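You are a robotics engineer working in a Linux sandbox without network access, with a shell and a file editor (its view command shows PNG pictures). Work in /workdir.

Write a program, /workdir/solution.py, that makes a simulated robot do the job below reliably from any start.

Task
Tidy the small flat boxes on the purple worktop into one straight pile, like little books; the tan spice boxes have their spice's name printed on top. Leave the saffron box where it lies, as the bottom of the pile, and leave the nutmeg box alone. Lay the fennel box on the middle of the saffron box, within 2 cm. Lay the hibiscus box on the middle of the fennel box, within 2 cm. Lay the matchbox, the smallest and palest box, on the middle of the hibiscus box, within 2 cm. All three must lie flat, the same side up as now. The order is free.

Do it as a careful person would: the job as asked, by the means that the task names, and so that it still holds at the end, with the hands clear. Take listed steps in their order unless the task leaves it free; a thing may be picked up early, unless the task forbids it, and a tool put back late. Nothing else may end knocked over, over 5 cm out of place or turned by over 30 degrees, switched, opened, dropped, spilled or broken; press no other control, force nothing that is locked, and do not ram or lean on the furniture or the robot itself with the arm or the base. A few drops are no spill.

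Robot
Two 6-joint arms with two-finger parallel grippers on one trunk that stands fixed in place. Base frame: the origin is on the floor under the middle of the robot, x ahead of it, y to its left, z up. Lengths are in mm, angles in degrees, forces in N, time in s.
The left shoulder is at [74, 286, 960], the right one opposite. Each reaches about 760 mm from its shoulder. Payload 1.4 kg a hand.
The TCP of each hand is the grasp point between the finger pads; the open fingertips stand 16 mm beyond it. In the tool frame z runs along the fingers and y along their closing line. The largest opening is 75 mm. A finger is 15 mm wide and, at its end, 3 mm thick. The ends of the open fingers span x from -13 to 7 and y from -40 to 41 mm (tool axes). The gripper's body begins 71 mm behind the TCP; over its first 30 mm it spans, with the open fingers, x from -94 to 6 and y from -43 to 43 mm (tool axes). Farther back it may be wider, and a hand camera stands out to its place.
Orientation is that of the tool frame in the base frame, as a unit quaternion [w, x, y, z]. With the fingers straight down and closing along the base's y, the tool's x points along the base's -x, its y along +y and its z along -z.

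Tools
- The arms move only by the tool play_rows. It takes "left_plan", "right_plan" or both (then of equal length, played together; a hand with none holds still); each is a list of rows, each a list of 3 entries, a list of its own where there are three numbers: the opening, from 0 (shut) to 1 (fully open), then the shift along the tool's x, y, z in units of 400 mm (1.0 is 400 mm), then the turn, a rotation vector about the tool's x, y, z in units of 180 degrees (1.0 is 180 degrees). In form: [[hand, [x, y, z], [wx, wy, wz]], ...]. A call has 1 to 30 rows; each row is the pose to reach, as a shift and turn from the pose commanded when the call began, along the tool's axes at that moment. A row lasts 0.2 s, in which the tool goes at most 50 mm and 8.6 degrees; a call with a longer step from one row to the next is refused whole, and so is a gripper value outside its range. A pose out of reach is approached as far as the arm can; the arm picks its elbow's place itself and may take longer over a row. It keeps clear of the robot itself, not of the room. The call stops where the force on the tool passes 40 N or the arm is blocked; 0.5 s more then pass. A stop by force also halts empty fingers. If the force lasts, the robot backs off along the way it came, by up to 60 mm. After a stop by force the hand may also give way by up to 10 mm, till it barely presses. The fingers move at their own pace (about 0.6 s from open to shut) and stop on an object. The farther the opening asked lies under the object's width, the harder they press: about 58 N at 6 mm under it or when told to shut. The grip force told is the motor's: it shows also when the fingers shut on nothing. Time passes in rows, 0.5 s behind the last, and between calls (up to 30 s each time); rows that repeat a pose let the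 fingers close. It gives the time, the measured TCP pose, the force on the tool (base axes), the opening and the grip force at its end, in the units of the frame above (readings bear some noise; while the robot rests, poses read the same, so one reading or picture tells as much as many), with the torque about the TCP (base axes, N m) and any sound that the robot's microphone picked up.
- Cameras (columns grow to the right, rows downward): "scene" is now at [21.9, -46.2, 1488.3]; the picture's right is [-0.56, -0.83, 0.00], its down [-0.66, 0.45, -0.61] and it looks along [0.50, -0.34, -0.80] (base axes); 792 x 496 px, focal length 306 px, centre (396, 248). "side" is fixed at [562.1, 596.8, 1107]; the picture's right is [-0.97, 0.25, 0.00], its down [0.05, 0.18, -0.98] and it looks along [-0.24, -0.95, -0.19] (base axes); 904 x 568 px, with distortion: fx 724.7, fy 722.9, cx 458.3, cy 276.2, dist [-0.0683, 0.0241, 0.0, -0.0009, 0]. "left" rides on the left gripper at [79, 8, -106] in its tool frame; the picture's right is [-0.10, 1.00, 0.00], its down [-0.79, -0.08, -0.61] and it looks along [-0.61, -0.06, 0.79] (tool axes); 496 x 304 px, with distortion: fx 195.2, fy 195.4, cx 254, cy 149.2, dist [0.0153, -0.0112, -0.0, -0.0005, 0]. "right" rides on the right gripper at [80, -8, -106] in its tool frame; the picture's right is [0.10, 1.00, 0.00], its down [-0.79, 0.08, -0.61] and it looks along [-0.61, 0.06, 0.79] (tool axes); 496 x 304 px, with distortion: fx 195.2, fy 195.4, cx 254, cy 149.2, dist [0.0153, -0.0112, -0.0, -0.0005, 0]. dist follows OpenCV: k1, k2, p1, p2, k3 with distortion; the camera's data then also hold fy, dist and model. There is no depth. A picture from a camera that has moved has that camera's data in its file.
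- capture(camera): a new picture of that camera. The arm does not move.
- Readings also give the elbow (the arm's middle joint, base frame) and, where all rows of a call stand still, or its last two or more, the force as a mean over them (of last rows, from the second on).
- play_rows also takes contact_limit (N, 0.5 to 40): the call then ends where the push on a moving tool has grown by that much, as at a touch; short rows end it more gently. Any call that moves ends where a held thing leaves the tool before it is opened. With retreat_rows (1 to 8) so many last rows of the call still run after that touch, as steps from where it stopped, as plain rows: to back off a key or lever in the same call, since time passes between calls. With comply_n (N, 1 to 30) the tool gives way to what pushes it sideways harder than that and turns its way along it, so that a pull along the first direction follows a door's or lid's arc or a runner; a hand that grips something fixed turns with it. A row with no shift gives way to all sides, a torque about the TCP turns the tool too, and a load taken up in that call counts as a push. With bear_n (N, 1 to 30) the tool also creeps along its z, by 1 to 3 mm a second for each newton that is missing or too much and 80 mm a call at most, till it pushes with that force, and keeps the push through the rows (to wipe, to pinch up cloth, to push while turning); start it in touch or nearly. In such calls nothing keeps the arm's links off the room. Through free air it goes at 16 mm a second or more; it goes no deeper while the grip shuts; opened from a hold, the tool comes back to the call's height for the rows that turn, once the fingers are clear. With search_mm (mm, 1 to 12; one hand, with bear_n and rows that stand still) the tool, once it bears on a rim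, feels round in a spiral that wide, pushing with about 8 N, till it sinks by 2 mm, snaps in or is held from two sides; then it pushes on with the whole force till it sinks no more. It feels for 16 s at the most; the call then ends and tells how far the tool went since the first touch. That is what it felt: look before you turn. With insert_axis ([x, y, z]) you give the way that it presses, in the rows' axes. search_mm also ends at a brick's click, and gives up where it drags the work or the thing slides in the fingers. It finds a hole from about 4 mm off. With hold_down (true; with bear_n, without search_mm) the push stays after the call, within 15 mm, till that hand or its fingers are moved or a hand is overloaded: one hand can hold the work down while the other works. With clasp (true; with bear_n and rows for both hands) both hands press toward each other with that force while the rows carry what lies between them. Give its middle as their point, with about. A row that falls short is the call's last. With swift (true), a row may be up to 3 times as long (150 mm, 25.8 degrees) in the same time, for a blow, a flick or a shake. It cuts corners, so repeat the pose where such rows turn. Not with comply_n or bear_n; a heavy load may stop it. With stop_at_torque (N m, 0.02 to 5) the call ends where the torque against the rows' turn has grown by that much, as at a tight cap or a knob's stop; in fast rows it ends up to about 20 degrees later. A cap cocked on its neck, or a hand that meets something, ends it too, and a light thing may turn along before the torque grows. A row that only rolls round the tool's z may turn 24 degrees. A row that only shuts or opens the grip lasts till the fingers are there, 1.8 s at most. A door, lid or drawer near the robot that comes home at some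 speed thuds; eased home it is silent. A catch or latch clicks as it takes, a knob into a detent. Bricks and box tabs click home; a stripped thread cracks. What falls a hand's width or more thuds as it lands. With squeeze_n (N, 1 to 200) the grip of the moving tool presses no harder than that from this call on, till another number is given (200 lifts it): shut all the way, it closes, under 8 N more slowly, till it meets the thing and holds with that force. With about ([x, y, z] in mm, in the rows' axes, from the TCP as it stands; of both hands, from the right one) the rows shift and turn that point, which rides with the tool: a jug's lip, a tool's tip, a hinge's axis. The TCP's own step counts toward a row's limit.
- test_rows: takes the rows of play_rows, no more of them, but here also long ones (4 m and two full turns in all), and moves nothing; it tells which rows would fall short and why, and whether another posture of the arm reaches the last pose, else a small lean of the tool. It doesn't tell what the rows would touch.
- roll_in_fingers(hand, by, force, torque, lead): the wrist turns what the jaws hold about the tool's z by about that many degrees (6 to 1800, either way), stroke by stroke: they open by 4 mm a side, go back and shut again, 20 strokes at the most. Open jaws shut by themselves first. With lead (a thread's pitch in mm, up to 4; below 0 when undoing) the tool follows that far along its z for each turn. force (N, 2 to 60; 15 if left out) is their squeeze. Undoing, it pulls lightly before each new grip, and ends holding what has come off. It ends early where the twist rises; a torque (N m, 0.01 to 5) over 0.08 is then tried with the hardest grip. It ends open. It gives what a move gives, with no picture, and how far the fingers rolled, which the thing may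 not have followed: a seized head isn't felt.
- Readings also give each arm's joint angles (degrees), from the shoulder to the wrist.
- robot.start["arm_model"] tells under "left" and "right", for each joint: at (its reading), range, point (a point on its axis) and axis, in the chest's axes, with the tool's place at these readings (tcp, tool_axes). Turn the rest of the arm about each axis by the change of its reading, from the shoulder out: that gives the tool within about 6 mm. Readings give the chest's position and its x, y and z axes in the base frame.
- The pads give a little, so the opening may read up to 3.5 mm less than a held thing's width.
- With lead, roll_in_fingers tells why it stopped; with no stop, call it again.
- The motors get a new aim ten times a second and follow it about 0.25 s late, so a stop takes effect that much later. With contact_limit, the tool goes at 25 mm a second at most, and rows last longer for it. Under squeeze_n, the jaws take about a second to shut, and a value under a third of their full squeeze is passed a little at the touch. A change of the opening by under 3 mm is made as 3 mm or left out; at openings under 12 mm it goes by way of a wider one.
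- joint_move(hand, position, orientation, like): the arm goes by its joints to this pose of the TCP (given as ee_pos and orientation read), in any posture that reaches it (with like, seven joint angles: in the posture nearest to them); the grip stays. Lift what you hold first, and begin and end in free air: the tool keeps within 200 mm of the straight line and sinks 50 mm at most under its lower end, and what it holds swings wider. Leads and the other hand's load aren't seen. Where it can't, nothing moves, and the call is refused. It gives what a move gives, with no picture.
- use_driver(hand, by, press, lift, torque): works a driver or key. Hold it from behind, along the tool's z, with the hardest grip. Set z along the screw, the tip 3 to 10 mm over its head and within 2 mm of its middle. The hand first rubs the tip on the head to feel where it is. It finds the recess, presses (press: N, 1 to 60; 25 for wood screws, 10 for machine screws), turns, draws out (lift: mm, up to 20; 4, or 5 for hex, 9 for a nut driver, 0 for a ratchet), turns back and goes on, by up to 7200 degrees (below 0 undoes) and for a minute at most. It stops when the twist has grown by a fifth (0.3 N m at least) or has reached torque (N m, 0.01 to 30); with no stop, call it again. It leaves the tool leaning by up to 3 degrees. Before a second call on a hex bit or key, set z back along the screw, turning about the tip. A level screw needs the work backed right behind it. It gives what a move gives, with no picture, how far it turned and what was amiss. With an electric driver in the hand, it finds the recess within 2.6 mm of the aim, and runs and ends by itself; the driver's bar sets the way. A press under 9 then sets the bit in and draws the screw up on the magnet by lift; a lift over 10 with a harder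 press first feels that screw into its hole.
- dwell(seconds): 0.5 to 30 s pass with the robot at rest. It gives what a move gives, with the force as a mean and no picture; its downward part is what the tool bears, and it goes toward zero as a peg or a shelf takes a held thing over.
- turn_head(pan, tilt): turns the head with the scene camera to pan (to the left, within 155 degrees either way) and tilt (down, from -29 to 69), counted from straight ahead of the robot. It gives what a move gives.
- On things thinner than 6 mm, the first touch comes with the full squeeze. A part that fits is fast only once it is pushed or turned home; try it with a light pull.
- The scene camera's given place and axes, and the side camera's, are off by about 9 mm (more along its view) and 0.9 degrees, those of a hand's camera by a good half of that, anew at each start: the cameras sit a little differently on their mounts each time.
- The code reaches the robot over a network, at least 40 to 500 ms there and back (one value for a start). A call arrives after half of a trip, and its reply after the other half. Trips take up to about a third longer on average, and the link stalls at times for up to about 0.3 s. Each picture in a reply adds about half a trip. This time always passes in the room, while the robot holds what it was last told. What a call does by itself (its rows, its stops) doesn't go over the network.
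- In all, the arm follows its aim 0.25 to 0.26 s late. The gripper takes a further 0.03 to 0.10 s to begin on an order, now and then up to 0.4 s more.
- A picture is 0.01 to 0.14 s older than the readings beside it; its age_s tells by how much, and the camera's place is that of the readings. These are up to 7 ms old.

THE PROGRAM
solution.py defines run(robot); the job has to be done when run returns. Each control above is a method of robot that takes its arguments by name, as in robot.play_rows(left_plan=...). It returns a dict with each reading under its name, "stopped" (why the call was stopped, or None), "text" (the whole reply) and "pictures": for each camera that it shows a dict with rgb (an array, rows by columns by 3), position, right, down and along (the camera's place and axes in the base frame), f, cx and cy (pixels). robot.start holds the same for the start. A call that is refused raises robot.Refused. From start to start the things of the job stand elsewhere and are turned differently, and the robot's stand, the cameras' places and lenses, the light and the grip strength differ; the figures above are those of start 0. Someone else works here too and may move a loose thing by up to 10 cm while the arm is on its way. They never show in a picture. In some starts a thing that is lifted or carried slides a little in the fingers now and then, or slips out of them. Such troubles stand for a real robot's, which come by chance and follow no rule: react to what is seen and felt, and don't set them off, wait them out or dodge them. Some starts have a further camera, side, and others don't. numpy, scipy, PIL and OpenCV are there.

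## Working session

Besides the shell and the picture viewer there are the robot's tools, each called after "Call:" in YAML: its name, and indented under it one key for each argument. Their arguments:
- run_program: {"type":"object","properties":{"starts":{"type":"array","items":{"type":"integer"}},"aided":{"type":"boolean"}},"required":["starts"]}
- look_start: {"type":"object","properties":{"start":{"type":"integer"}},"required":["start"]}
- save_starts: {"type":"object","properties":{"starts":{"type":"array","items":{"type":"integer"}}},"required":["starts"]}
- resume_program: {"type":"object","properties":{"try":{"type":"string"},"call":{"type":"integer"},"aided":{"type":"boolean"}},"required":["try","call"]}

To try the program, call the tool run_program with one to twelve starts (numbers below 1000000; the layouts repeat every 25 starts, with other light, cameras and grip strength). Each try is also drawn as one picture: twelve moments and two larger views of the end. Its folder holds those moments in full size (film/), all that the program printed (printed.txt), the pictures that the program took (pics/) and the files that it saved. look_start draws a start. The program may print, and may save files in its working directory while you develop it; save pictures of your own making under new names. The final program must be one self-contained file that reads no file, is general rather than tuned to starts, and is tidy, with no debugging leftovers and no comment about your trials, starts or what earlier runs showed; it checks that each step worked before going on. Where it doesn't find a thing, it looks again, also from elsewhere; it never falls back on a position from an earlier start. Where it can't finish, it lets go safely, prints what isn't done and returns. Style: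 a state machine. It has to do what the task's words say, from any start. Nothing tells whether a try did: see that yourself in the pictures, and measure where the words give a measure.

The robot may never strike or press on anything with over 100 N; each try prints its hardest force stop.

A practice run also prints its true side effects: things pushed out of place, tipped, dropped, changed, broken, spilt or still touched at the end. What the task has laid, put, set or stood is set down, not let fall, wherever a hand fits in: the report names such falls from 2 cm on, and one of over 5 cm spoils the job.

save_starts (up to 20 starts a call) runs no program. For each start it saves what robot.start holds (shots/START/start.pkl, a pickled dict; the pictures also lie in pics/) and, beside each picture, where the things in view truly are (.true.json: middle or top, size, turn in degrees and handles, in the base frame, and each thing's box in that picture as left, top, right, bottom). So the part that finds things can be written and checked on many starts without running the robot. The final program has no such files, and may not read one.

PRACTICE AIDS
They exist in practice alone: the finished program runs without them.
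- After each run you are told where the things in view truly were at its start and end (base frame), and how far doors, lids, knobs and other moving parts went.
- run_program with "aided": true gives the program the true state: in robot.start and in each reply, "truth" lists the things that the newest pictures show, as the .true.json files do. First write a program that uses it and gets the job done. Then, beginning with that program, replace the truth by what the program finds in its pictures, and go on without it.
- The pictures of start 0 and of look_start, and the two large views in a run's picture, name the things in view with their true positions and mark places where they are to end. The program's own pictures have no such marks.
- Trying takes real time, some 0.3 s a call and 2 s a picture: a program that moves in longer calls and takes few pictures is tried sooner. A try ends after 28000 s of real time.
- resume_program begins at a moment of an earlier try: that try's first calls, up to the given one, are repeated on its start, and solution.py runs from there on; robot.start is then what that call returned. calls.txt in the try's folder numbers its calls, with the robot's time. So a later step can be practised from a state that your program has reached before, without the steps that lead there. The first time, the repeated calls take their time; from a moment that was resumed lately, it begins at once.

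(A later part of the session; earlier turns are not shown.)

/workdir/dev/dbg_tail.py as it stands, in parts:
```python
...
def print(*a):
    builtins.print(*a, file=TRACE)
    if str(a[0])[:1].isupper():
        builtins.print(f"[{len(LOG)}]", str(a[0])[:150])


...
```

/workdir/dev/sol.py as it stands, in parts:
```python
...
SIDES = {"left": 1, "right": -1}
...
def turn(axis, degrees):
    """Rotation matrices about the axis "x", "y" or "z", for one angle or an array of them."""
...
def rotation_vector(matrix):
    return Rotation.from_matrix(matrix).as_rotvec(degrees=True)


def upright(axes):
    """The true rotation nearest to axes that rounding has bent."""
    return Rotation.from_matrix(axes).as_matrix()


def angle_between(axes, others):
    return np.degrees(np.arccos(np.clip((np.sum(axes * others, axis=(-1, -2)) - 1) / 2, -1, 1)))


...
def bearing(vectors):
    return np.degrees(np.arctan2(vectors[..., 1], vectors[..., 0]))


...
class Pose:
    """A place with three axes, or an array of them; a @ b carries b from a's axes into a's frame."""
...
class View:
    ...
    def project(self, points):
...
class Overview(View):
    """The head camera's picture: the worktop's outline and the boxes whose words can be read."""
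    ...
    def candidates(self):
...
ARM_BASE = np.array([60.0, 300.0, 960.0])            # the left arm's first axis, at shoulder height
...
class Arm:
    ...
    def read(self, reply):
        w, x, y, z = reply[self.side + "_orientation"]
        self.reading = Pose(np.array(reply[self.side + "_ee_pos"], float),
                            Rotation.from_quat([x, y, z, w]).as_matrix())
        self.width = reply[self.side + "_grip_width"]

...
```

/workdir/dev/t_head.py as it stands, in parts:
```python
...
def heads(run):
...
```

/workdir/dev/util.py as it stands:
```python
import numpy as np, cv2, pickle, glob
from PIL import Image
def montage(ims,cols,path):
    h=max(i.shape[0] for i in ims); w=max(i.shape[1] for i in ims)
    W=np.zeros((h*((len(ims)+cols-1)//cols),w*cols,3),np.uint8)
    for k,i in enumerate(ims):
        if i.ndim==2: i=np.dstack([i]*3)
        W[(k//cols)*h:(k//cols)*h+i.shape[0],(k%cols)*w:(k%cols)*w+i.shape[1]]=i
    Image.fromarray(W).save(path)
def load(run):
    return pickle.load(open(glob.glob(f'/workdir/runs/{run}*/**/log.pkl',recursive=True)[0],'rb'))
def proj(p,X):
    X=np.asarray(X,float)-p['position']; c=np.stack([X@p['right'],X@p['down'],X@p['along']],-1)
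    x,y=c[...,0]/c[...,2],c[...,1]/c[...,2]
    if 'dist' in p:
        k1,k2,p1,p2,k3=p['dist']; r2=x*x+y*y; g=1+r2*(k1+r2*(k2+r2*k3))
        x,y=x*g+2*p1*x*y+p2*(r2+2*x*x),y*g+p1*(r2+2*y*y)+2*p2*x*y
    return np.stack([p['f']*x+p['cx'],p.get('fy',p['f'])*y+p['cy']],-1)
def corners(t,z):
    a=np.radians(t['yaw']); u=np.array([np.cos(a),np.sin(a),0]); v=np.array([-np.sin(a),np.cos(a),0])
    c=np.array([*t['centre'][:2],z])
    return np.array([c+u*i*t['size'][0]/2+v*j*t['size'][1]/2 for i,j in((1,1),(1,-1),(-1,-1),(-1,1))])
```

```bash
cd /workdir/dev; ls ../runs; sed -i 's/if k>150: break/if k>400: break/' t_err.py; python3 t_err.py $(ls ../runs | grep -E '^(009|010)') | grep -E 'aim|set_down|approach' | cut -c1-150
```

```text
002_start0
003_start0
004_start11
004_start2
004_start3
004_start4
005_start0
006_start25
006_start26
006_start27
006_start28
006_start29
006_start30
006_start31
006_start32
006_start33
006_start34
006_start35
006_start37
007_start4
008_start0
008_start1
008_start4
008_start6
009_start1
009_start10
009_start14
009_start4
009_start6
009_start8
010_start0
010_start1
010_start2
010_start3
010_start4
010_start5
start1 7 l approach fenn err rad/tan/z [ 2.5 -3.6  3.5] rot [ 0.9 -2.7 -0.8] last [ 65.7  37.4 -31.4 -17.8 -17.1 -52.1] Ftan 1.1 j [ 31.  73. -57.]
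start1 19 l aim      saff err rad/tan/z [-0.3 -1.9  3.3] rot [-0.1 -2.7 -1.5] last [-15.9   8.6 -19.1   0.2  16.4  53.4] Ftan -0.9 j [15. 88. -3.]
start1 37 l approach hibi err rad/tan/z [ 1.2 -2.2  2.6] rot [ 0.3 -3.6 -0.2] last [ 44.4  14.9   3.  -20.8 -20.6 -73.2] Ftan -0.0 j [ 11.  71. -76.]
start1 49 l aim      fenn err rad/tan/z [0.8 0.9 4.2] rot [-0.  -2.5 -0.5] last [  4.6  22.7 -43.5  -2.2  23.4  77.5] Ftan 0.7 j [12. 88. -3.]
start1 69 l approach matc err rad/tan/z [ 0.1 -2.   3.9] rot [ 0.2 -2.5 -0.4] last [ 57.   26.3 -11.4 -33.1  14.   41.2] Ftan -0.3 j [ 23. 105.  37.]
start1 89 l aim      hibi err rad/tan/z [ 0.9 -2.3  5.1] rot [-0.  -3.1 -0.7] last [ -8.5  13.2 -33.2  14.3 -15.1 -38.3] Ftan -0.3 j [14. 90. -2.]
start1 106 l approach matc err rad/tan/z [0.4 1.5 5.2] rot [ 0.5 -2.  -0.4] last [ 37.5  43.2 -51.5 -15.   -6.2  -7.1] Ftan 0.5 j [  4.  86. -11.]
start1 151 l approach matc err rad/tan/z [0.1 5.3 4. ] rot [-2.8 -2.6 -0.3] last [ 37.1  42.6 -44.1 -21.8  -4.7  -5.6] Ftan -0.2 j [  3.  86. -10.]
start1 210 l approach hibi err rad/tan/z [ -0.6 -23.2  -5.3] rot [17.6 -3.5 -1.3] last [  1.3   5.1   0.4  -2.1  -0.8 -10.7] Ftan 0.8 j [ 3. 92. -9.]
start1 212 l approach hibi err rad/tan/z [ -0.5 -18.6  -2. ] rot [19.5 -3.4 -0.6] last [ -8.4  -9.1  22.  -18.6 -19.5   7.6] Ftan 0.7 j [-6. 72. -1.]
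start1 247 l approach hibi err rad/tan/z [ -1.1 -23.1  -2.4] rot [18.2 -3.5 -1. ] last [35.4  3.1  4.5 -9.9 -0.2 -2.2] Ftan 0.4 j [ 1. 90. -2.]
start1 249 l approach hibi err rad/tan/z [ -2.2 -21.4   1.6] rot [19.7 -3.4 -1.4] last [ -7.1 -26.   51.4 -47.4 -18.2   6.3] Ftan 0.2 j [-6. 72.  5.]
start1 278 l approach hibi err rad/tan/z [ -1.2 -25.3  -1.7] rot [18.3 -3.7 -1.4] last [-0.2  2.8  3.6 -8.9 -0.4 -0.9] Ftan -0.7 j [-1. 88. -2.]
start1 311 l approach hibi err rad/tan/z [ -1.3 -23.3  -0.2] rot [17.9 -3.8 -1.7] last [ 35.1   0.2   9.5 -12.3  -1.6  -6.5] Ftan -0.0 j [-1. 85. -8.]
start1 313 l approach hibi err rad/tan/z [ -2.5 -21.    3.2] rot [19.8 -2.8 -0.7] last [ -6.5 -23.1  47.7 -45.7 -14.8  13.7] Ftan -0.5 j [-8. 70.  5.]
start1 350 l approach hibi err rad/tan/z [  1.1 -21.7  -1.7] rot [18.  -1.8 -1.9] last [-1.2  5.2  1.5 -3.3  0.4 13.5] Ftan -1.3 j [-3. 85. 10.]
start1 393 l approach fenn err rad/tan/z [ -0.7 -26.3   6.9] rot [25.3 -1.2 -1.3] last [  4.3  -2.5  19.8 -38.8   7.9  22.6] Ftan 0.9 j [ 3. 91. 18.]
start1 395 l approach fenn err rad/tan/z [ -0.3 -27.2   0.8] rot [25.6 -1.  -1. ] last [ -5.2   9.1 -16.   13.  -19.8   3.2] Ftan -0.3 j [-2. 71. 21.]
start10 7 r approach fenn err rad/tan/z [ 0.6 -0.5 -1.1] rot [0.9 1.3 1.6] last [ 23.6  56.3 -53.8   2.  -29.2  85. ] Ftan 4.5 j [-12.  61.  80.]
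start10 25 r aim      saff err rad/tan/z [-0.9 -1.6 -4.3] rot [-0.1  2.1  1.4] last [ 15.7 -20.   34.  -24.1   0.3  16.8] Ftan -2.8 j [ 4. 61. 98.]
start10 43 r approach hibi err rad/tan/z [-2.5 -5.7 -6. ] rot [-0.1  2.3  1.4] last [ 58.   35.  -16.  -29.7 -26.5 113. ] Ftan -1.2 j [ 20.  62. 107.]
start10 55 r aim      fenn err rad/tan/z [ 0.6  0.2 -6.2] rot [0.5 2.  1.6] last [-17.2  -4.7   0.7   5.3  -1.5 -11.1] Ftan -0.8 j [ 2. 59. 96.]
start10 72 r approach matc err rad/tan/z [-0.   1.4 -0.7] rot [0.5 1.3 0.6] last [ 29.7  12.8   6.1 -28.  -28.1 -70.8] Ftan -0.9 j [ -8.  61. -76.]
start10 86 r aim      hibi err rad/tan/z [ -4.3  -5.  -12.8] rot [-1.4  3.2  1.4] last [ 25.9  41.2 -77.7  13.7  41.   96. ] Ftan -0.3 j [ 18. 102.  1
start14 6 r approach fenn err rad/tan/z [-1.2  0.2 -0.1] rot [ 2.  -0.9 -0. ] last [ 50.   25.5  -9.8  -6.1  38.  142.5] Ftan -0.1 j [ 12. 129. 105.]
start14 8 r approach fenn err rad/tan/z [-0.1 -0.3  2.5] rot [ 1.9 -1.1  0.2] last [-17.   -5.6   6.1 -10.  -30.8 -19.7] Ftan 0.2 j [-5. 98. 85.]
start14 46 r approach fenn err rad/tan/z [-2.2  1.9 -1.1] rot [ 1.8 -0.5  0.3] last [ 67.5  24.9  -4.7 -16.9  39.1  97.1] Ftan 0.0 j [ 32. 130.  93.]
start14 58 r aim      saff err rad/tan/z [ 0.1 -0.3 -1.5] rot [ 0.7 -0.2  1.1] last [  8.6  16.5 -33.1 -16.6 -11.5 -50.9] Ftan -1.5 j [ 41. 120.  42.]
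start14 79 l approach hibi err rad/tan/z [-4.8 -0.7  5. ] rot [-1.3 -3.1  5.4] last [ 49.1  43.2 -40.1  -8.5 -19.1 -69.1] Ftan 1.1 j [ 14.  71. -74.]
start14 91 l aim      fenn err rad/tan/z [-4.5 -3.3  2.3] rot [-2.4 -4.2  5.2] last [  2.    7.2 -20.2  -3.6  19.6  82.8] Ftan 0.7 j [16. 92.  2.]
start14 110 r approach matc err rad/tan/z [10.5  3.1  0.9] rot [ 0.4 -0.8 -1.7] last [ 61.5  46.6 -44.  -17.5   0.2   2.6] Ftan -0.5 j [24. 90. -3.]
start14 122 r approach matc err rad/tan/z [-2.3 -0.6  2.8] rot [ 0.2 -0.3  0.7] last [ 59.7  35.1 -22.1 -53.4   1.9   4.6] Ftan 0.0 j [26. 91.  1.]
start14 136 r aim      hibi err rad/tan/z [-1.2 -0.1 -0.7] rot [ 0.3 -0.3  0.3] last [ 15.3  15.4 -40.3  32.8  26.1  42.7] Ftan -2.7 j [ 41. 118.  44.
start4 7 r approach fenn err rad/tan/z [-2.2 -0.1  1.2] rot [-1.1 -1.4  2.8] last [ 37.6  24.6  -9.9 -15.7  -0.8  97.1] Ftan -0.6 j [ 2. 90. 92.]
start4 19 r aim      saff err rad/tan/z [-0.4 -0.2  0.6] rot [-2.  -0.9  3. ] last [11.3 -1.7  0.3  0.7 -0.3 -8.9] Ftan -0.2 j [15. 88. 87.]
start4 38 r approach hibi err rad/tan/z [ 3.1  1.9 -0.8] rot [-2.5 -1.6  1.9] last [ 67.9  55.9 -58.  -12.8 -20.8 -49. ] Ftan -1.2 j [ 31.  68. -52.]
start4 56 r aim      fenn err rad/tan/z [4.  2.3 0.5] rot [-1.8 -1.9  2.8] last [-10.9 -33.   50.1  -2.8  -3.2 -34.6] Ftan 0.3 j [ 20.  64. -88.]
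start4 74 r approach matc err rad/tan/z [ 2.3  1.7 -2.2] rot [-3.4 -1.2  2.3] last [ 73.9  54.6 -60.2   4.   -2.9  44.4] Ftan -0.8 j [37. 88. 39.]
start4 76 r approach matc err rad/tan/z [2.7 2.9 2.1] rot [-1.8 -0.9  2.8] last [  2.5 -12.9  24.6 -19.9 -11.9 -85.1] Ftan 0.3 j [ 40.  76. -46.]
start4 90 r aim      hibi err rad/tan/z [0.8 2.7 3.4] rot [-1.2 -1.4  2.6] last [-26.7  10.3 -30.8  17.2   4.3  41. ] Ftan -0.1 j [15. 86. -4.]
start6 6 r approach fenn err rad/tan/z [-10.7 -10.  -13.7] rot [2.9 2.8 1.5] last [ 41.6  58.1 -65.4 -14.6 -34.2 -27.3] Ftan 1.1 j [ 13.  56. -56.]
start6 19 r approach fenn err rad/tan/z [-7.6 -3.9 -8.2] rot [0.3 2.  0.3] last [ 43.3  64.6 -70.1  -6.2 -28.1 115.4] Ftan 2.4 j [  8.  62. 110.]
start6 49 r approach fenn err rad/tan/z [-2.  -8.9 -1.7] rot [-0.6  3.4  1.3] last [ 71.9  41.3 -31.2  -8.   38.7 103. ] Ftan -1.4 j [ 33. 126.  95.]
start6 61 r aim      saff err rad/tan/z [-0.9 -4.2 -8.4] rot [-1.4  3.3  1.5] last [ -4.7   6.4 -15.3 -30.  -23.2 -78.7] Ftan 0.3 j [ 29. 101.  18.]
start6 78 l approach hibi err rad/tan/z [-4.3  5.6  5.9] rot [-2.8  0.3  4.2] last [ 38.3  43.1 -37.8  -9.6 -34.7 -79.9] Ftan 0.1 j [  3.  55. -85.]
start6 96 l aim      fenn err rad/tan/z [-1.7  1.5  0.7] rot [-5.  -1.5  1.5] last [ 19.2   3.3 -10.3 -24.8  48.3 111.6] Ftan 1.3 j [ 25. 106.  24.]
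start6 112 r approach matc err rad/tan/z [-4.3 -9.3 -6.2] rot [ 0.9  2.5 -1.1] last [ 78.5  40.6 -32.3 -33.1 -26.1 -44.7] Ftan -0.3 j [ 40.  61. -52.]
start6 124 r aim      hibi err rad/tan/z [-1.7 -2.8 -6.9] rot [-1.2  2.2 -0.6] last [-11.9   2.6 -14.3  -4.1  37.8  69.5] Ftan 0.5 j [28. 98. 14.]
start6 143 r approach matc err rad/tan/z [-3.4 -8.5 -6.8] rot [-0.3  4.6  0.2] last [ 71.7  49.1 -58.3 -26.6  13.3  27.8] Ftan -1.5 j [ 34. 102.  20.]
start6 203 r approach hibi err rad/tan/z [  3.5 -10.   -4.8] rot [-1.7  7.2  1.9] last [ 76.8  22.9  -8.2 -50.7  16.   24.9] Ftan -0.8 j [ 39. 102.  1
start6 205 r approach hibi err rad/tan/z [-3.8 -5.6 -3.4] rot [-1.6  3.4  0.7] last [ -4.7  29.5 -48.2  39.3  -9.8   6.3] Ftan 0.2 j [35. 93. 24.]
start6 236 r approach hibi err rad/tan/z [  8.8 -15.1  -5.1] rot [1.9 8.  0.5] last [ 70.4  49.3 -58.1  -5.2   5.8  26.3] Ftan -0.6 j [36. 96. 21.]
start6 258 l approach hibi err rad/tan/z [-11.6   2.2  -7.7] rot [-4.3 -3.6  4.4] last [ 38.   14.5 -13.7 -10.4   9.6 -58.1] Ftan -0.2 j [  50.  112. 
start6 261 l approach hibi err rad/tan/z [-3.1 -1.4 -1.6] rot [-4.4 -2.6  2.3] last [  3.4 -16.1  40.1 -40.9  30.4  72. ] Ftan 0.4 j [ 45. 120.  34.]
start6 279 l approach hibi err rad/tan/z [-11.4   2.1  -7.1] rot [-4.3 -3.6  4.6] last [ 38.4  14.5 -11.9 -12.3  10.5 -57.9] Ftan 1.3 j [  50.  112. -
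start8 7 r approach fenn err rad/tan/z [-2.8 -1.2 -0.9] rot [-0.4 -1.4  2.1] last [ 36.6  61.9 -63.9  -6.3 -29.3 109.5] Ftan 0.1 j [  2.  61. 105.]
start8 40 l approach fenn err rad/tan/z [-4.3 -4.  -0.6] rot [-3.9 -2.1  1.8] last [ 76.   51.2 -53.  -23.7   4.7  15.4] Ftan 0.2 j [41. 95. 10.]
start8 52 l aim      saff err rad/tan/z [-2.  -1.5  2.4] rot [-4.3 -2.4  1. ] last [-28.4 -10.   16.3  -8.9   0.8   2. ] Ftan -0.2 j [ 14. 100.  10.]
start8 70 l approach hibi err rad/tan/z [-3.1  0.5  4.7] rot [-3.4 -1.6  2.3] last [ 48.2  30.7 -14.1 -19.9 -28.5 -68.9] Ftan 1.5 j [ 14.  65. -74.]
start8 82 l aim      fenn err rad/tan/z [-2.3 -1.5  2.8] rot [-4.6 -2.2  0.2] last [ -2.1  11.9 -25.7  -7.1  28.8  86. ] Ftan 0.6 j [14. 98. 10.]
start8 99 l approach matc err rad/tan/z [-3.3 -4.8  1.9] rot [-4.4 -2.4  1.6] last [ 71.9  20.6  -1.  -44.2   3.5  11.9] Ftan 0.8 j [39. 98.  8.]
start8 113 l aim      hibi err rad/tan/z [-2.2 -1.1  2.6] rot [-4.4 -2.6  0.3] last [-21.9  20.7 -42.8  19.    3.7   6.7] Ftan -0.1 j [ 16. 103.  14.]
start0 7 r approach fenn err rad/tan/z [-2.3 -4.2 -4.5] rot [ 1.8  2.7 -0.3] last [ 40.   60.9 -70.2  -3.2  38.3  82. ] Ftan -0.2 j [  4. 128.  76.]
start0 18 r aim      saff err rad/tan/z [-3.8 -9.4 -6.9] rot [0.9 2.4 0.6] last [ 33.4  -2.    6.2 -22.8 -15.7 -45.6] Ftan -0.5 j [ 37. 110.  30.]
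start0 39 r approach hibi err rad/tan/z [-3.2 -7.1 -2.5] rot [1.9 2.1 0.1] last [ 68.7  39.1 -26.7 -30.2 -20.5 -46.9] Ftan -0.2 j [ 32.  66. -53.]
start0 51 r aim      fenn err rad/tan/z [-0.1 -2.2 -2.5] rot [1.2 1.9 1.4] last [-14.8   1.8  -8.4  -7.5  33.   69.9] Ftan 1.4 j [17. 99. 15.]
start0 53 r set_down fenn err rad/tan/z [ 11.4 -13.1  -6.7] rot [ 1.3 -0.   2.2] last [ 10.4   8.7 -13.5   9.8   6.7  11.4] Ftan -1.2 j [ 28. 106.  26
start0 71 r approach hibi err rad/tan/z [-2.5 -7.  -5. ] rot [1.2 2.3 0.1] last [ 67.2  52.2 -56.2 -20.1  16.7  35.2] Ftan -0.8 j [ 30. 107.  30.]
start0 111 r approach matc err rad/tan/z [-1.6 -4.9 -4. ] rot [1.1 2.4 0.3] last [ 62.1  14.7   8.4 -47.2  21.7  43.1] Ftan -0.3 j [ 25. 110.  37.]
start0 123 r aim      hibi err rad/tan/z [-0.8 -3.1 -4.6] rot [0.9 2.1 0.8] last [ -5.3  23.7 -46.6  17.2  -7.4 -15.3] Ftan 0.2 j [ 21. 103.  21.]
start0 125 r set_down hibi err rad/tan/z [-2.3 -7.6 -4.8] rot [1.  2.2 0.4] last [  7.8   7.6 -12.7   8.7   2.5   7.2] Ftan -2.1 j [ 28. 106.  28.]
start1 7 l approach fenn err rad/tan/z [ 2.5 -3.6  3.7] rot [ 0.8 -2.6 -0.7] last [ 65.7  37.3 -31.6 -17.2 -17.1 -52. ] Ftan 0.8 j [ 31.  73. -57.]
start1 19 l aim      saff err rad/tan/z [-0.3 -1.7  3.9] rot [-0.3 -2.7 -1.5] last [-16.    8.5 -19.7   0.3  16.3  54.3] Ftan -0.3 j [15. 88. -3.]
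start1 36 l approach hibi err rad/tan/z [ 1.5 -2.2  2.6] rot [ 0.1 -3.3 -0.2] last [ 44.5  15.    2.7 -20.8 -20.4 -72.8] Ftan 1.3 j [ 11.  71. -77.]
start1 48 l aim      fenn err rad/tan/z [0.2 0.7 4.2] rot [-0.1 -2.8 -1. ] last [  3.7  23.8 -44.7  -1.6  22.1  75.3] Ftan 1.2 j [12. 87. -5.]
start1 65 l approach matc err rad/tan/z [ 0.5 -1.9  3.7] rot [ 0.1 -2.5 -0.6] last [ 57.2  26.9 -11.8 -33.3  13.8  40.8] Ftan 0.5 j [ 23. 105.  36.]
start1 85 l aim      hibi err rad/tan/z [-0.5 -1.7  5. ] rot [-0.2 -2.8 -1.3] last [ -9.1  14.  -34.4  13.7 -15.7 -39.3] Ftan -0.8 j [13. 90. -3.]
start1 87 l set_down hibi err rad/tan/z [ 0.1 -1.1  4.4] rot [ 0.  -2.2 -1.3] last [ -9.4   2.3  -2.    2.1  -4.7 -10.2] Ftan -0.1 j [  3.  85. -13.]
start2 7 l approach fenn err rad/tan/z [-5.4 12.9 -3.7] rot [ 0.4  4.8 -0.7] last [ 68.2  16.5   3.2 -31.1 -17.1 -49. ] Ftan 0.4 j [ 33.  73. -54.]
start2 21 l aim      saff err rad/tan/z [-5.4 12.7 -6.2] rot [-0.   4.8 -0.9] last [ -3.9  28.2 -48.2  12.9  10.3  48.9] Ftan 0.3 j [33. 88. -2.]
start2 37 l approach hibi err rad/tan/z [-2.1 -3.7 -4.6] rot [-1.2  5.9  0. ] last [ 22.8  18.1  -1.8 -22.3  14.4  83.6] Ftan 0.5 j [-15. 101.  77.]
start2 49 l aim      fenn err rad/tan/z [-5.  14.5 -5.7] rot [0.5 5.8 0.2] last [ 48.2  26.3 -47.8  12.9 -10.1 -76.3] Ftan 0.2 j [33. 96. -3.]
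start2 67 l approach matc err rad/tan/z [-1.2  5.  -6.2] rot [-0.   5.3 -0.6] last [ 45.3  15.    3.1 -36.9  -1.2  -2.7] Ftan 0.9 j [  7.  84. -12.]
start2 79 l aim      hibi err rad/tan/z [-5.  13.4 -6.8] rot [0.4 5.3 0.2] last [ 24.9  27.  -53.4  25.5   5.1   9.7] Ftan 0.6 j [31. 91. -5.]
start2 81 l set_down hibi err rad/tan/z [  0.5  10.1 -14.7] rot [-6.6  2.9 -0.8] last [-7.6  2.5 -3.1  1.9 -3.9 -5.8] Ftan 0.3 j [ 24.  88. -11.]
start3 6 r approach fenn err rad/tan/z [-1.3 -0.8  0.8] rot [ 0.4  0.1 -1.6] last [ 58.2  16.3   0.  -19.6 -10.  -31.5] Ftan -1.0 j [ 18.  81. -72.]
start3 28 r aim      saff err rad/tan/z [0.6 2.7 1.6] rot [ 0.6 -0.5 -0.8] last [ -7.3  37.1 -68.2  22.5   6.5  55.6] Ftan 1.1 j [ 10.  87. -18.]
start3 47 r approach hibi err rad/tan/z [-1.2 -0.7 -2.5] rot [ 0.3  1.1 -1.1] last [ 75.6  52.3 -54.3 -13.4 -18.2 -40.5] Ftan -0.1 j [ 43.  72. -44.]
start3 61 r aim      fenn err rad/tan/z [-1.5  2.   0.8] rot [ 1.2  0.1 -1. ] last [-36.  -13.4  17.3 -10.5   8.3  25.7] Ftan 0.3 j [  8.  81. -18.]
start3 79 r approach matc err rad/tan/z [-2.   0.2 -0.2] rot [ 0.2 -0.6 -1.7] last [ 69.8  31.6 -20.3 -22.9  -5.8 -23.7] Ftan 0.3 j [ 38.  84. -27.]
start3 91 r aim      hibi err rad/tan/z [-0.5  2.3  1.8] rot [ 0.5 -0.7 -1.6] last [-26.5  16.1 -39.8  21.    2.2  11.9] Ftan 0.3 j [ 11.  85. -17.]
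start4 7 r approach fenn err rad/tan/z [-1.9 -0.3  1.3] rot [-1.  -1.1  2.9] last [ 37.6  25.3 -10.8 -15.2  -0.9  96.8] Ftan -0.1 j [ 2. 90. 92.]
start4 19 r aim      saff err rad/tan/z [-0.2 -0.3  0.9] rot [-1.9 -0.5  3.1] last [11.2 -1.7 -0.6  1.  -0.5 -9. ] Ftan -0.6 j [15. 88. 87.]
start4 36 r approach hibi err rad/tan/z [ 3.3  1.9 -0.8] rot [-2.5 -1.3  2.1] last [ 68.3  55.  -57.5 -13.1 -20.7 -49.2] Ftan -0.3 j [ 32.  68. -52.]
start4 52 r aim      fenn err rad/tan/z [3.5 2.6 0.9] rot [-2.  -1.6  3.1] last [-10.8 -33.2  46.4  -0.8  -4.5 -34.1] Ftan 0.5 j [ 21.  64. -83.]
start4 54 r set_down fenn err rad/tan/z [ 2.8  4.2 -0. ] rot [-2.  -2.1  2.7] last [ -0.6  24.1 -38.2  15.   -1.3  -4.3] Ftan 1.9 j [ 20.  63. -88.]
start4 69 r approach matc err rad/tan/z [ 2.1  1.3 -2.6] rot [-2.7 -1.   2.5] last [ 73.6  53.3 -57.9   2.6  -3.   45.1] Ftan 1.2 j [37. 88. 40.]
start4 71 r approach matc err rad/tan/z [3.3 3.  1.5] rot [-1.3 -0.9  3.4] last [  3.  -12.7  23.3 -19.8 -11.  -85.8] Ftan 0.3 j [ 40.  77. -46.]
start4 85 r aim      hibi err rad/tan/z [2.2 3.4 2.9] rot [-1.  -1.3  3.5] last [-28.7  12.5 -35.8  19.9   6.1  40.6] Ftan -0.4 j [13. 88. -4.]
start5 7 r approach fenn err rad/tan/z [-6.2 -5.8  1.9] rot [ 2.3 -4.8 -4.6] last [ 33.3  54.5 -54.5  -3.   19.1 -90. ] Ftan -1.4 j [ -2. 109. -95.]
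start5 20 r aim      saff err rad/tan/z [ 1.5 -4.3  3.3] rot [-0.4 -2.3 -4.9] last [ -5.  -21.9  42.3 -26.5 -25.9  84. ] Ftan -2.6 j [-1. 67. 78.]
start5 39 r approach hibi err rad/tan/z [ 0.1 10.9 -4.6] rot [-0.8 -3.8 -5.7] last [ 82.   47.6 -41.9   1.5   4.7 -37.6] Ftan -0.2 j [ 48.  96. -46.]
start5 56 r aim      fenn err rad/tan/z [ 3.1 -2.   5. ] rot [ 0.4 -3.6 -5. ] last [-17.5 -27.8  42.3 -25.5  -1.5  73.4] Ftan -1.2 j [ 6. 85. 86.]
start5 73 r approach matc err rad/tan/z [-1.9  4.   5.7] rot [ 1.1 -3.9 -5.6] last [ 51.8  24.4  -8.4 -31.2 -11.9 -20.4] Ftan -0.6 j [ 17.  80. -30.]
start5 89 r aim      hibi err rad/tan/z [ 8.7  3.7 25.1] rot [ 1.7 -8.3 -5. ] last [ -7.9  29.9 -62.1  29.2   7.7  26.6] Ftan 0.6 j [ 9. 89. -4.]
start5 117 r approach hibi err rad/tan/z [-1.1 -3.4  3.9] rot [-1.  -4.2 -4.2] last [ 44.9  50.3 -56.2   5.6 -15.2 105.2] Ftan 1.0 j [11. 77. 97.]
start5 146 r approach hibi err rad/tan/z [ 4.5  4.4 -1.5] rot [-1.  -3.1 -4.8] last [ 70.9  55.3 -59.4   4.2  -2.2  70.5] Ftan 0.7 j [37. 89. 61.]
start5 149 r approach hibi err rad/tan/z [-3.4  7.7 -1.2] rot [ 0.5 -4.1 -4.1] last [  8.4 -12.6  31.3 -22.4  15.6 -81.9] Ftan 1.8 j [  53.  108. -104
start5 164 r aim      fenn err rad/tan/z [ 2.  -1.6  3.6] rot [-0.7 -3.1 -4.9] last [-29.3 -25.2  40.8 -25.2 -20.8  90.3] Ftan -0.6 j [ 1. 72. 82.]
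start5 183 r approach matc err rad/tan/z [-3.6  2.5  9.5] rot [ 1.6 -3.  -3.9] last [ 48.2  13.3  10.8 -53.6 -19.4 -18.2] Ftan 0.3 j [ 13.  72. -27.]
start5 195 r aim      hibi err rad/tan/z [-1.1  3.3  8.9] rot [ 2.4 -4.2 -3.8] last [  5.1  14.1 -31.2   9.6  24.2  36.2] Ftan -1.2 j [19. 98.  8.]
start5 197 r set_down hibi err rad/tan/z [-0.6  3.3  7.9] rot [ 2.3 -4.6 -3.8] last [ 0.6 -1.   4.4  1.  -0.3 36.2] Ftan -2.1 j [20. 98.  8.]
```

```bash
cd /workdir; for r in runs/010_* runs/009_*; do f=$(find $r -name trace.txt -o -name printed.txt | sort | tail -1); awk -v r=$r '/^== /{s=$2; n=0} /find/{n++; if(s=="set_down"&&n==2) print r, $0}' $f | cut -c1-170; done
```

```text
runs/010_start0       find saff pic 20 NONE r=15
runs/010_start0       find fenn pic 53 score 0.59 rim 0.78 in tool [25.8  8.5 37.1] vs expected [-16.7   4.5   4.5] yaw -0.7 tilt 1.6
runs/010_start0       find hibi pic 125 score 0.97 rim 0.86 in tool [15.5  5.2 48.6] vs expected [ 0.8 -5.1  0.6] yaw 0.4 tilt 0.4
runs/010_start1       find saff pic 21 NONE r=15
runs/010_start1       find fenn pic 50 NONE r=15
runs/010_start1       find hibi pic 87 score 0.98 rim 0.59 in tool [12.1 -2.9 49.6] vs expected [ 1.1 -0.8  0.7] yaw -0.0 tilt 0.8
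runs/010_start2       find saff pic 23 NONE r=15
runs/010_start2       find fenn pic 51 NONE r=15
runs/010_start2       find hibi pic 81 score 0.86 rim 0.42 in tool [13.6  8.  38.8] vs expected [ 7.3 -8.1  8.6] yaw 0.8 tilt 7.8
runs/010_start3       find saff pic 30 NONE r=15
runs/010_start3       find fenn pic 63 NONE r=15
runs/010_start3       find hibi pic 93 NONE r=15
runs/010_start4       find saff pic 21 NONE r=15
runs/010_start4       find fenn pic 54 score 0.98 rim 0.37 in tool [15.6  0.4 52.6] vs expected [1.  0.6 0.8] yaw 0.2 tilt 0.5
runs/010_start4       find hibi pic 87 NONE r=15
runs/010_start5       find saff pic 22 NONE r=15
runs/010_start5       find fenn pic 58 NONE r=15
runs/010_start5       find hibi pic 91 NONE r=15
runs/010_start5       find fenn pic 166 NONE r=15
runs/010_start5       find hibi pic 197 score 0.87 rim 0.47 in tool [15.9 -0.6 36.8] vs expected [-0.3  1.3  0.6] yaw 0.1 tilt 0.6
```

```bash
cd /workdir/dev; cat > t_err2.py <<'E'
import sys,glob,os
from util import *
from sol import *
np.set_printoptions(precision=1,suppress=True,linewidth=200)
rows=[]
for d in sorted(glob.glob('../runs/0*')):
    run=os.path.basename(d)
    try: st,L,F=load(run)
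    except Exception as e: continue
    if 'truth' not in st: continue
    truth={t['name']:t for t in st['truth'] if 'size' in t}
    J={};R={}
    for k,l in enumerate(L):
        for t in l[2].get('truth',[]) or []:
            if 'size' in t: truth[t['name']]=t
        for s in SIDES:
            if s+'_joint angles' in l[2]:
                J[s]=np.array(l[2][s+'_joint angles'])
                w,x,y,z=l[2][s+'_orientation']; R[s]=Pose(np.array(l[2][s+'_ee_pos']),Rotation.from_quat([x,y,z,w]).as_matrix())
        if l[0]!='capture' or l[3]['camera']=='scene': continue
        s=l[3]['camera']
        for f in F:
            pic,state,name,near,rad,res=f[:6]
            if pic!=k or not res or name not in truth or res[2]<0.93: continue
            if state not in('approach','aim') or rad<=25: continue
            t=truth[name]
            if t['tilt']>2: continue
            B=Pose(np.array(t['centre']),turn('z',t['yaw'])); S=Pose(res[0],upright(res[1]))
            H=B@S.inverse
            if angle_between(H.axes,R[s].axes)>90: H=B@Pose(np.zeros(3),turn('z',180))@S.inverse
            base=ARM_BASE*[1,SIDES[s],1]; Q=turn('z',bearing(R[s].position-base))
            rows.append((int(run.split('start')[1]),s,J[s],(H.position-R[s].position)@Q,rotation_vector(H.axes@R[s].axes.T)@Q)); break
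import matplotlib
E
python3 - <<'E' 2>&1 | tail -70
exec(open('/workdir/dev/t_err2.py').read().replace('import matplotlib',''))
keys=sorted({(r[0],r[1]) for r in rows})
out=[]
for k in keys:
    rs=[r for r in rows if (r[0],r[1])==k]
    if len(rs)<4: continue
    med=np.median([r[3] for r in rs],axis=0)
    for r in rs: out.append((r[2][3],r[2][1],*(r[3]-med),k[0]))
out=np.array(out)
for lo,hi in ((0,35),(35,45),(45,55),(55,70),(70,85),(85,100),(100,140)):
    m=(out[:,0]>=lo)&(out[:,0]<hi)
    if m.any(): print(lo,hi,m.sum(),'rms',np.sqrt((out[m,2:5]**2).mean(0)),'max',np.abs(out[m,2:5]).max(0))
print(out[np.argsort(-np.abs(out[:,4]))[:12]])
E
```

```text
0 35 9 rms [3.7 1.9 7.8] max [ 8.6  3.9 21.5]
35 45 32 rms [1.5 2.2 2.3] max [6.3 8.2 6.2]
45 55 15 rms [3.2 2.1 1.6] max [11.8  4.3  3.3]
55 70 30 rms [2.5 2.4 2.8] max [8.5 8.4 8.2]
70 85 7 rms [1.8 2.9 3.1] max [3.5 5.2 5.3]
85 100 24 rms [2.5 4.1 1.3] max [ 5.  16.5  2.7]
100 140 11 rms [2.  3.  2.4] max [3.9 7.8 5.9]
[[ 30.8  58.9   8.6   1.2  21.5   5. ]
 [ 57.5  47.4   0.    8.4  -8.2   5. ]
 [ 30.5  59.4  -3.8  -3.9  -7.6  10. ]
 [ 60.6  44.8   0.1   0.1   6.9   6. ]
 [ 40.8  50.7  -0.1  -2.2   6.2   6. ]
 [ 56.7  46.4  -8.5   0.1  -6.1   6. ]
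 [109.5  14.1  -3.7   0.    5.9   5. ]
 [ 55.2  47.2  -8.3   0.   -5.5   6. ]
 [ 79.4  33.9  -1.2   0.8   5.3   5. ]
 [ 38.6  56.9   4.4   1.9  -5.1   5. ]
 [ 75.   39.5  -3.5   5.2  -4.8   5. ]
 [ 66.7  40.2   1.5  -1.9   4.8   6. ]]
```

```bash
cd /workdir/dev; cat t_head.py; cat > t_x.py <<'E'
from util import *
from sol import *
np.set_printoptions(precision=1,suppress=True,linewidth=200)
st,L,F=load('010_start0')
ims=[]
for k,l in enumerate(L):
    if l[0]=='capture' and l[3]['camera']=='scene' and k>100:
        p=l[2]['pictures']['scene']; o=Overview(p)
        print(k,L[k-1][3],[(b.name[:4],b.position[:2].round(),round(b.score,2),round(b.rim,2)) for b in o.candidates()])
        u=o.project(np.array([630.,-75,850])).astype(int)
        ims.append(cv2.resize(p['rgb'][u[1]-40:u[1]+40,u[0]-50:u[0]+50],None,fx=4,fy=4,interpolation=cv2.INTER_CUBIC))
montage(ims,4,'/tmp/a.png')
E
python3 t_x.py
```

```text
import sys, time, glob, os
from util import *
from sol import *
np.set_printoptions(precision=1,suppress=True,linewidth=200)
def heads(run):
    d=load(run); L=d[1]
    seen=set(); truth={t['name']:t for t in d[0].get('truth',[]) if 'size' in t}
    for k,l in enumerate(L):
        for t in l[2].get('truth',[]) or []:
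            if 'size' in t: truth[t['name']]=t
        if l[0]=='capture' and l[1]=='survey':
            key=(tuple(np.round(l[2]['pictures']['scene']['along'],1)),tuple(tuple(np.round(np.array(t['centre'])/20)) for t in truth.values()))
            if key in seen: continue
            seen.add(key)
            yield k,l[2]['pictures']['scene'],dict(truth)
if __name__=='__main__':
  for run in sys.argv[1:]:
    for k,p,truth in heads(run):
        t0=time.time(); ov=Overview(p); t1=time.time()
        C=list(ov.candidates())
        free=[b for b in C if all(b.apart(o)>35 for o in ov.boxes.values())]
        out=''
        for n,b in sorted(ov.boxes.items()):
            t=truth.get(n)
            rival=max([c.score for c in C if c.name!=n and c.apart(b)<35],default=0)
            e=ov.at_level(b,int((t['centre'][2]-825)//16)).position[:2]-t['centre'][:2] if t else [0,0]
            out+=f' {n[:4]} {b.score:.2f}>{rival:.2f} r{b.rim:.1f}'+(' WRONG' if np.hypot(*e)>32 else '')
        for n,t in truth.items():
            if n not in ov.boxes and not any(np.linalg.norm(np.subtract(o['centre'],t['centre'])[:2])<25 and o['centre'][2]>t['centre'][2]+5 for o in truth.values()): out+=' MISSING '+n
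        print(run[:3],run[9:],k,'%.1fs'%(t1-t0),out,'| free',max([('%.2f'%b.score,b.name[:4]) for b in free],default=''))
109 {'pan': 0, 'tilt': 52} [('nutm', array([696., -88.]), np.float64(0.73), np.float64(0.91)), ('saff', array([697., -88.]), np.float64(0.55), np.float64(0.96)), ('hibi', array([697., -88.]), np.float64(0.63), np.float64(0.92)), ('hibi', array([694., -88.]), np.float64(0.74), np.float64(0.61)), ('hibi', array([697., -88.]), np.float64(0.67), np.float64(0.92)), ('hibi', array([694., -90.]), np.float64(0.74), np.float64(0.54)), ('saff', array([697., -88.]), np.float64(0.66), np.float64(0.95)), ('nutm', array([697., -88.]), np.float64(0.63), np.float64(0.95)), ('fenn', array([697., -88.]), np.float64(0.56), np.float64(0.95)), ('fenn', array([695., -88.]), np.float64(0.63), np.float64(0.66)), ('hibi', array([601., -64.]), np.float64(0.76), np.float64(0.99)), ('hibi', array([599., -64.]), np.float64(0.8), np.float64(0.78)), ('hibi', array([601., -64.]), np.float64(0.74), np.float64(0.99)), ('hibi', array([599., -64.]), np.float64(0.79), np.float64(0.78)), ('saff', array([601., -64.]), np.float64(0.62), np.float64(0.99)), ('nutm', array([601., -64.]), np.float64(0.65), np.float64(0.99)), ('saff', array([601., -64.]), np.float64(0.67), np.float64(0.99)), ('nutm', array([601., -64.]), np.float64(0.64), np.float64(0.95)), ('fenn', array([601., -64.]), np.float64(0.56), np.float64(0.92)), ('fenn', array([601., -64.]), np.float64(0.54), np.float64(0.99)), ('fenn', array([601., -64.]), np.float64(0.57), np.float64(0.99)), ('fenn', array([601., -64.]), np.float64(0.54), np.float64(0.99)), ('matc', array([ 451., -161.]), np.float64(0.92), np.float64(1.0)), ('matc', array([ 451., -161.]), np.float64(0.85), np.float64(0.96)), ('matc', array([ 451., -161.]), np.float64(0.87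), np.float64(1.0)), ('matc', array([ 452., -161.]), np.float64(0.78), np.float64(0.96))]
138 {'pan': 0, 'tilt': 52} [('nutm', array([697., -88.]), np.float64(0.72), np.float64(0.9)), ('saff', array([697., -88.]), np.float64(0.56), np.float64(0.96)), ('hibi', array([697., -88.]), np.float64(0.62), np.float64(0.92)), ('hibi', array([694., -90.]), np.float64(0.75), np.float64(0.54)), ('hibi', array([697., -88.]), np.float64(0.67), np.float64(0.94)), ('hibi', array([694., -90.]), np.float64(0.74), np.float64(0.54)), ('saff', array([697., -88.]), np.float64(0.65), np.float64(0.96)), ('fenn', array([697., -88.]), np.float64(0.55), np.float64(0.96)), ('fenn', array([695., -88.]), np.float64(0.64), np.float64(0.66)), ('nutm', array([697., -88.]), np.float64(0.62), np.float64(0.96)), ('matc', array([612., -67.]), np.float64(0.89), np.float64(1.0)), ('matc', array([612., -67.]), np.float64(0.89), np.float64(1.0))]
140 {'pan': 0, 'tilt': 62} [('matc', array([613., -66.]), np.float64(0.89), np.float64(1.0)), ('matc', array([613., -66.]), np.float64(0.89), np.float64(1.0)), ('nutm', array([694., -88.]), np.float64(0.88), np.float64(0.89)), ('saff', array([694., -88.]), np.float64(0.65), np.float64(0.9)), ('hibi', array([694., -88.]), np.float64(0.69), np.float64(0.89)), ('hibi', array([694., -89.]), np.float64(0.7), np.float64(0.78)), ('hibi', array([694., -88.]), np.float64(0.69), np.float64(0.9)), ('hibi', array([694., -89.]), np.float64(0.69), np.float64(0.75)), ('nutm', array([694., -88.]), np.float64(0.65), np.float64(0.89)), ('fenn', array([694., -88.]), np.float64(0.6), np.float64(0.9)), ('fenn', array([694., -87.]), np.float64(0.6), np.float64(0.91)), ('fenn', array([694., -88.]), np.float64(0.54), np.float64(0.9)), ('saff', array([694., -88.]), np.float64(0.65), np.float64(0.89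))]
149 {'pan': 0, 'tilt': 52} [('matc', array([612., -67.]), np.float64(0.91), np.float64(1.0)), ('matc', array([612., -67.]), np.float64(0.91), np.float64(1.0)), ('nutm', array([695., -88.]), np.float64(0.82), np.float64(0.85)), ('hibi', array([695., -88.]), np.float64(0.7), np.float64(0.85)), ('hibi', array([693., -89.]), np.float64(0.75), np.float64(0.6)), ('saff', array([696., -88.]), np.float64(0.65), np.float64(0.85)), ('hibi', array([696., -88.]), np.float64(0.71), np.float64(0.85)), ('hibi', array([693., -89.]), np.float64(0.71), np.float64(0.59)), ('fenn', array([696., -88.]), np.float64(0.55), np.float64(0.89)), ('fenn', array([696., -88.]), np.float64(0.63), np.float64(0.86)), ('fenn', array([695., -88.]), np.float64(0.64), np.float64(0.78)), ('saff', array([696., -88.]), np.float64(0.69), np.float64(0.88)), ('nutm', array([696., -88.]), np.float64(0.67), np.float64(0.88))]
151 {'pan': 0, 'tilt': 62} [('matc', array([613., -66.]), np.float64(0.93), np.float64(1.0)), ('matc', array([613., -66.]), np.float64(0.93), np.float64(1.0)), ('nutm', array([693., -87.]), np.float64(0.91), np.float64(1.0)), ('saff', array([693., -87.]), np.float64(0.67), np.float64(1.0)), ('hibi', array([693., -87.]), np.float64(0.72), np.float64(1.0)), ('hibi', array([694., -88.]), np.float64(0.73), np.float64(0.9)), ('hibi', array([693., -87.]), np.float64(0.71), np.float64(1.0)), ('hibi', array([694., -88.]), np.float64(0.72), np.float64(0.91)), ('nutm', array([693., -88.]), np.float64(0.65), np.float64(1.0)), ('fenn', array([693., -87.]), np.float64(0.63), np.float64(1.0)), ('fenn', array([694., -87.]), np.float64(0.62), np.float64(1.0)), ('saff', array([693., -87.]), np.float64(0.67), np.float64(1.0)), ('fenn', array([693., -87.]), np.float64(0.54), np.float64(1.0)), ('fenn', array([694.,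 -87.]), np.float64(0.52), np.float64(1.0))]
153 {'pan': 20, 'tilt': 50} [('nutm', array([696., -87.]), np.float64(0.91), np.float64(0.96)), ('saff', array([696., -87.]), np.float64(0.66), np.float64(0.98)), ('hibi', array([696., -87.]), np.float64(0.7), np.float64(0.96)), ('hibi', array([696., -89.]), np.float64(0.71), np.float64(0.78)), ('hibi', array([696., -87.]), np.float64(0.69), np.float64(0.96)), ('hibi', array([696., -86.]), np.float64(0.7), np.float64(0.75)), ('fenn', array([696., -87.]), np.float64(0.54), np.float64(0.96)), ('fenn', array([696., -87.]), np.float64(0.53), np.float64(0.95)), ('fenn', array([696., -87.]), np.float64(0.62), np.float64(0.96)), ('fenn', array([696., -87.]), np.float64(0.61), np.float64(0.94)), ('saff', array([696., -87.]), np.float64(0.65), np.float64(0.98)), ('nutm', array([696., -87.]), np.float64(0.63), np.float64(0.95)), ('matc', array([613., -68.]), np.float64(0.92), np.float64(1.0)), ('matc', array([612., -68.]), np.float64(0.85), np.float64(1.0))]
155 {'pan': -20, 'tilt': 50} [('matc', array([611., -66.]), np.float64(0.91), np.float64(1.0)), ('matc', array([611., -66.]), np.float64(0.91), np.float64(1.0)), ('nutm', array([693., -90.]), np.float64(0.91), np.float64(0.89)), ('saff', array([693., -90.]), np.float64(0.7), np.float64(0.9)), ('hibi', array([693., -90.]), np.float64(0.74), np.float64(0.9)), ('hibi', array([693., -91.]), np.float64(0.76), np.float64(0.78)), ('hibi', array([693., -90.]), np.float64(0.71), np.float64(0.9)), ('hibi', array([693., -91.]), np.float64(0.73), np.float64(0.76)), ('fenn', array([693., -90.]), np.float64(0.57), np.float64(0.9)), ('fenn', array([693., -90.]), np.float64(0.57), np.float64(0.88)), ('fenn', array([693., -90.]), np.float64(0.67), np.float64(0.9)), ('fenn', array([693., -90.]), np.float64(0.66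), np.float64(0.88)), ('saff', array([693., -90.]), np.float64(0.69), np.float64(0.9)), ('nutm', array([693., -90.]), np.float64(0.66), np.float64(0.9))]
```

View /tmp/a.png

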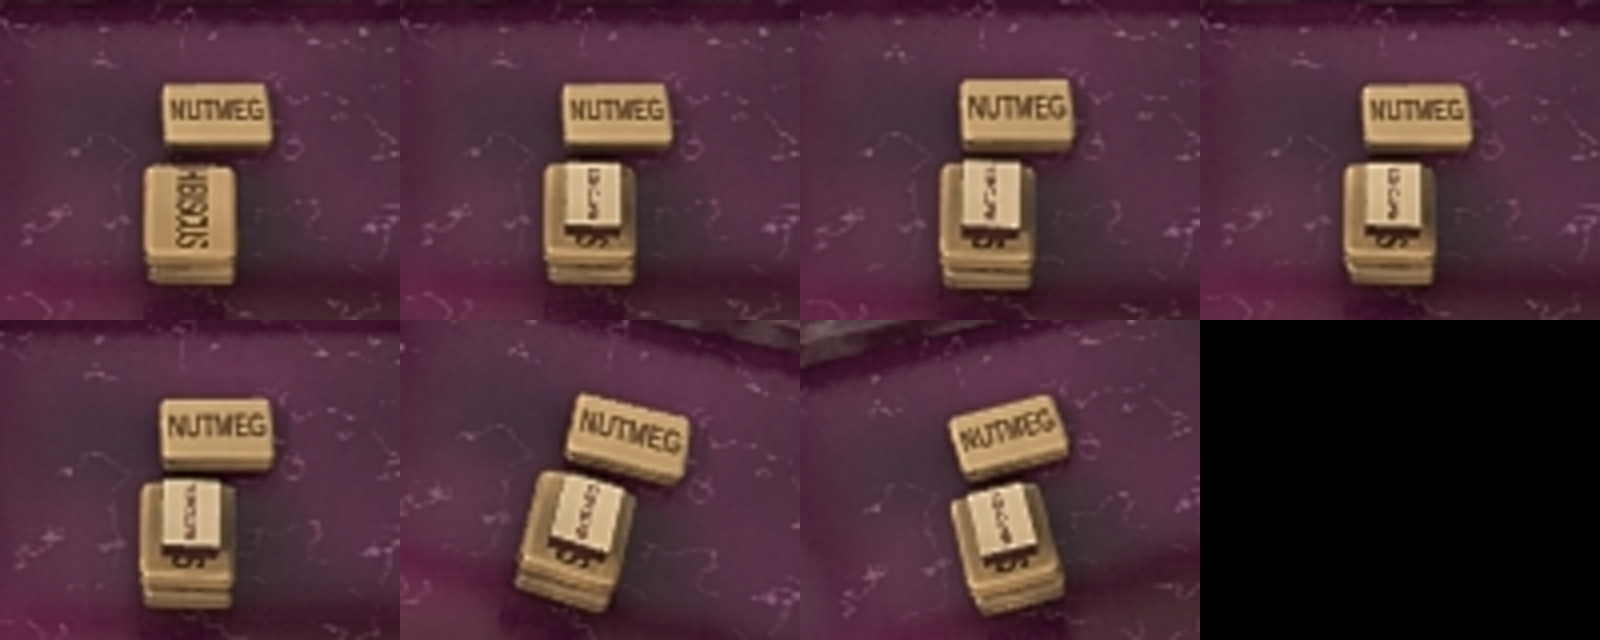

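```bash
cd /workdir/dev; ls; ls ../shots | tr '\n' ' '; cat util.py; cat > head_make.py <<'E'
import sys,glob,os,pickle,json
from util import *
from t_head import heads
cases=[]
for d in sorted(glob.glob('../runs/0*')):
    run=os.path.basename(d)
    try:
        for k,p,truth in heads(run):
            if truth: cases.append((run,k,p,truth))
    except Exception as e: print(run,e)
pickle.dump(cases,open('heads.pkl','wb')); print(len(cases))
E
python3 head_make.py
```

```text
bench.py
bench_make.py
bench_ref.py
bench_run.py
bench_var.py
brief.sh
build.sh
cases.pkl
collect.py
dbg_tail.py
edit.py
exp_common.py
fing.py
fing2.py
fit0.py
ik.py
ikonly.py
kin.py
parts
parts_v0
reach.py
sheet.npy
show.py
sol.py
sw.py
t_err.py
t_err2.py
t_find.py
t_hand.py
t_head.py
t_over.py
t_plan.py
t_survey.py
t_x.py
templ.py
templ2.py
util.py
variants.py
views.pkl
0 1 10 11 12 13 14 2 3 4 5 6 7 8 9 import numpy as np, cv2, pickle, glob
from PIL import Image
def montage(ims,cols,path):
    h=max(i.shape[0] for i in ims); w=max(i.shape[1] for i in ims)
    W=np.zeros((h*((len(ims)+cols-1)//cols),w*cols,3),np.uint8)
    for k,i in enumerate(ims):
        if i.ndim==2: i=np.dstack([i]*3)
        W[(k//cols)*h:(k//cols)*h+i.shape[0],(k%cols)*w:(k%cols)*w+i.shape[1]]=i
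    Image.fromarray(W).save(path)
def load(run):
    return pickle.load(open(glob.glob(f'/workdir/runs/{run}*/**/log.pkl',recursive=True)[0],'rb'))
def proj(p,X):
    X=np.asarray(X,float)-p['position']; c=np.stack([X@p['right'],X@p['down'],X@p['along']],-1)
    x,y=c[...,0]/c[...,2],c[...,1]/c[...,2]
    if 'dist' in p:
        k1,k2,p1,p2,k3=p['dist']; r2=x*x+y*y; g=1+r2*(k1+r2*(k2+r2*k3))
        x,y=x*g+2*p1*x*y+p2*(r2+2*x*x),y*g+p1*(r2+2*y*y)+2*p2*x*y
    return np.stack([p['f']*x+p['cx'],p.get('fy',p['f'])*y+p['cy']],-1)
def corners(t,z):
    a=np.radians(t['yaw']); u=np.array([np.cos(a),np.sin(a),0]); v=np.array([-np.sin(a),np.cos(a),0])
    c=np.array([*t['centre'][:2],z])
    return np.array([c+u*i*t['size'][0]/2+v*j*t['size'][1]/2 for i,j in((1,1),(1,-1),(-1,-1),(-1,1))])
002_start0 list index out of range
004_start2 list index out of range
118
```

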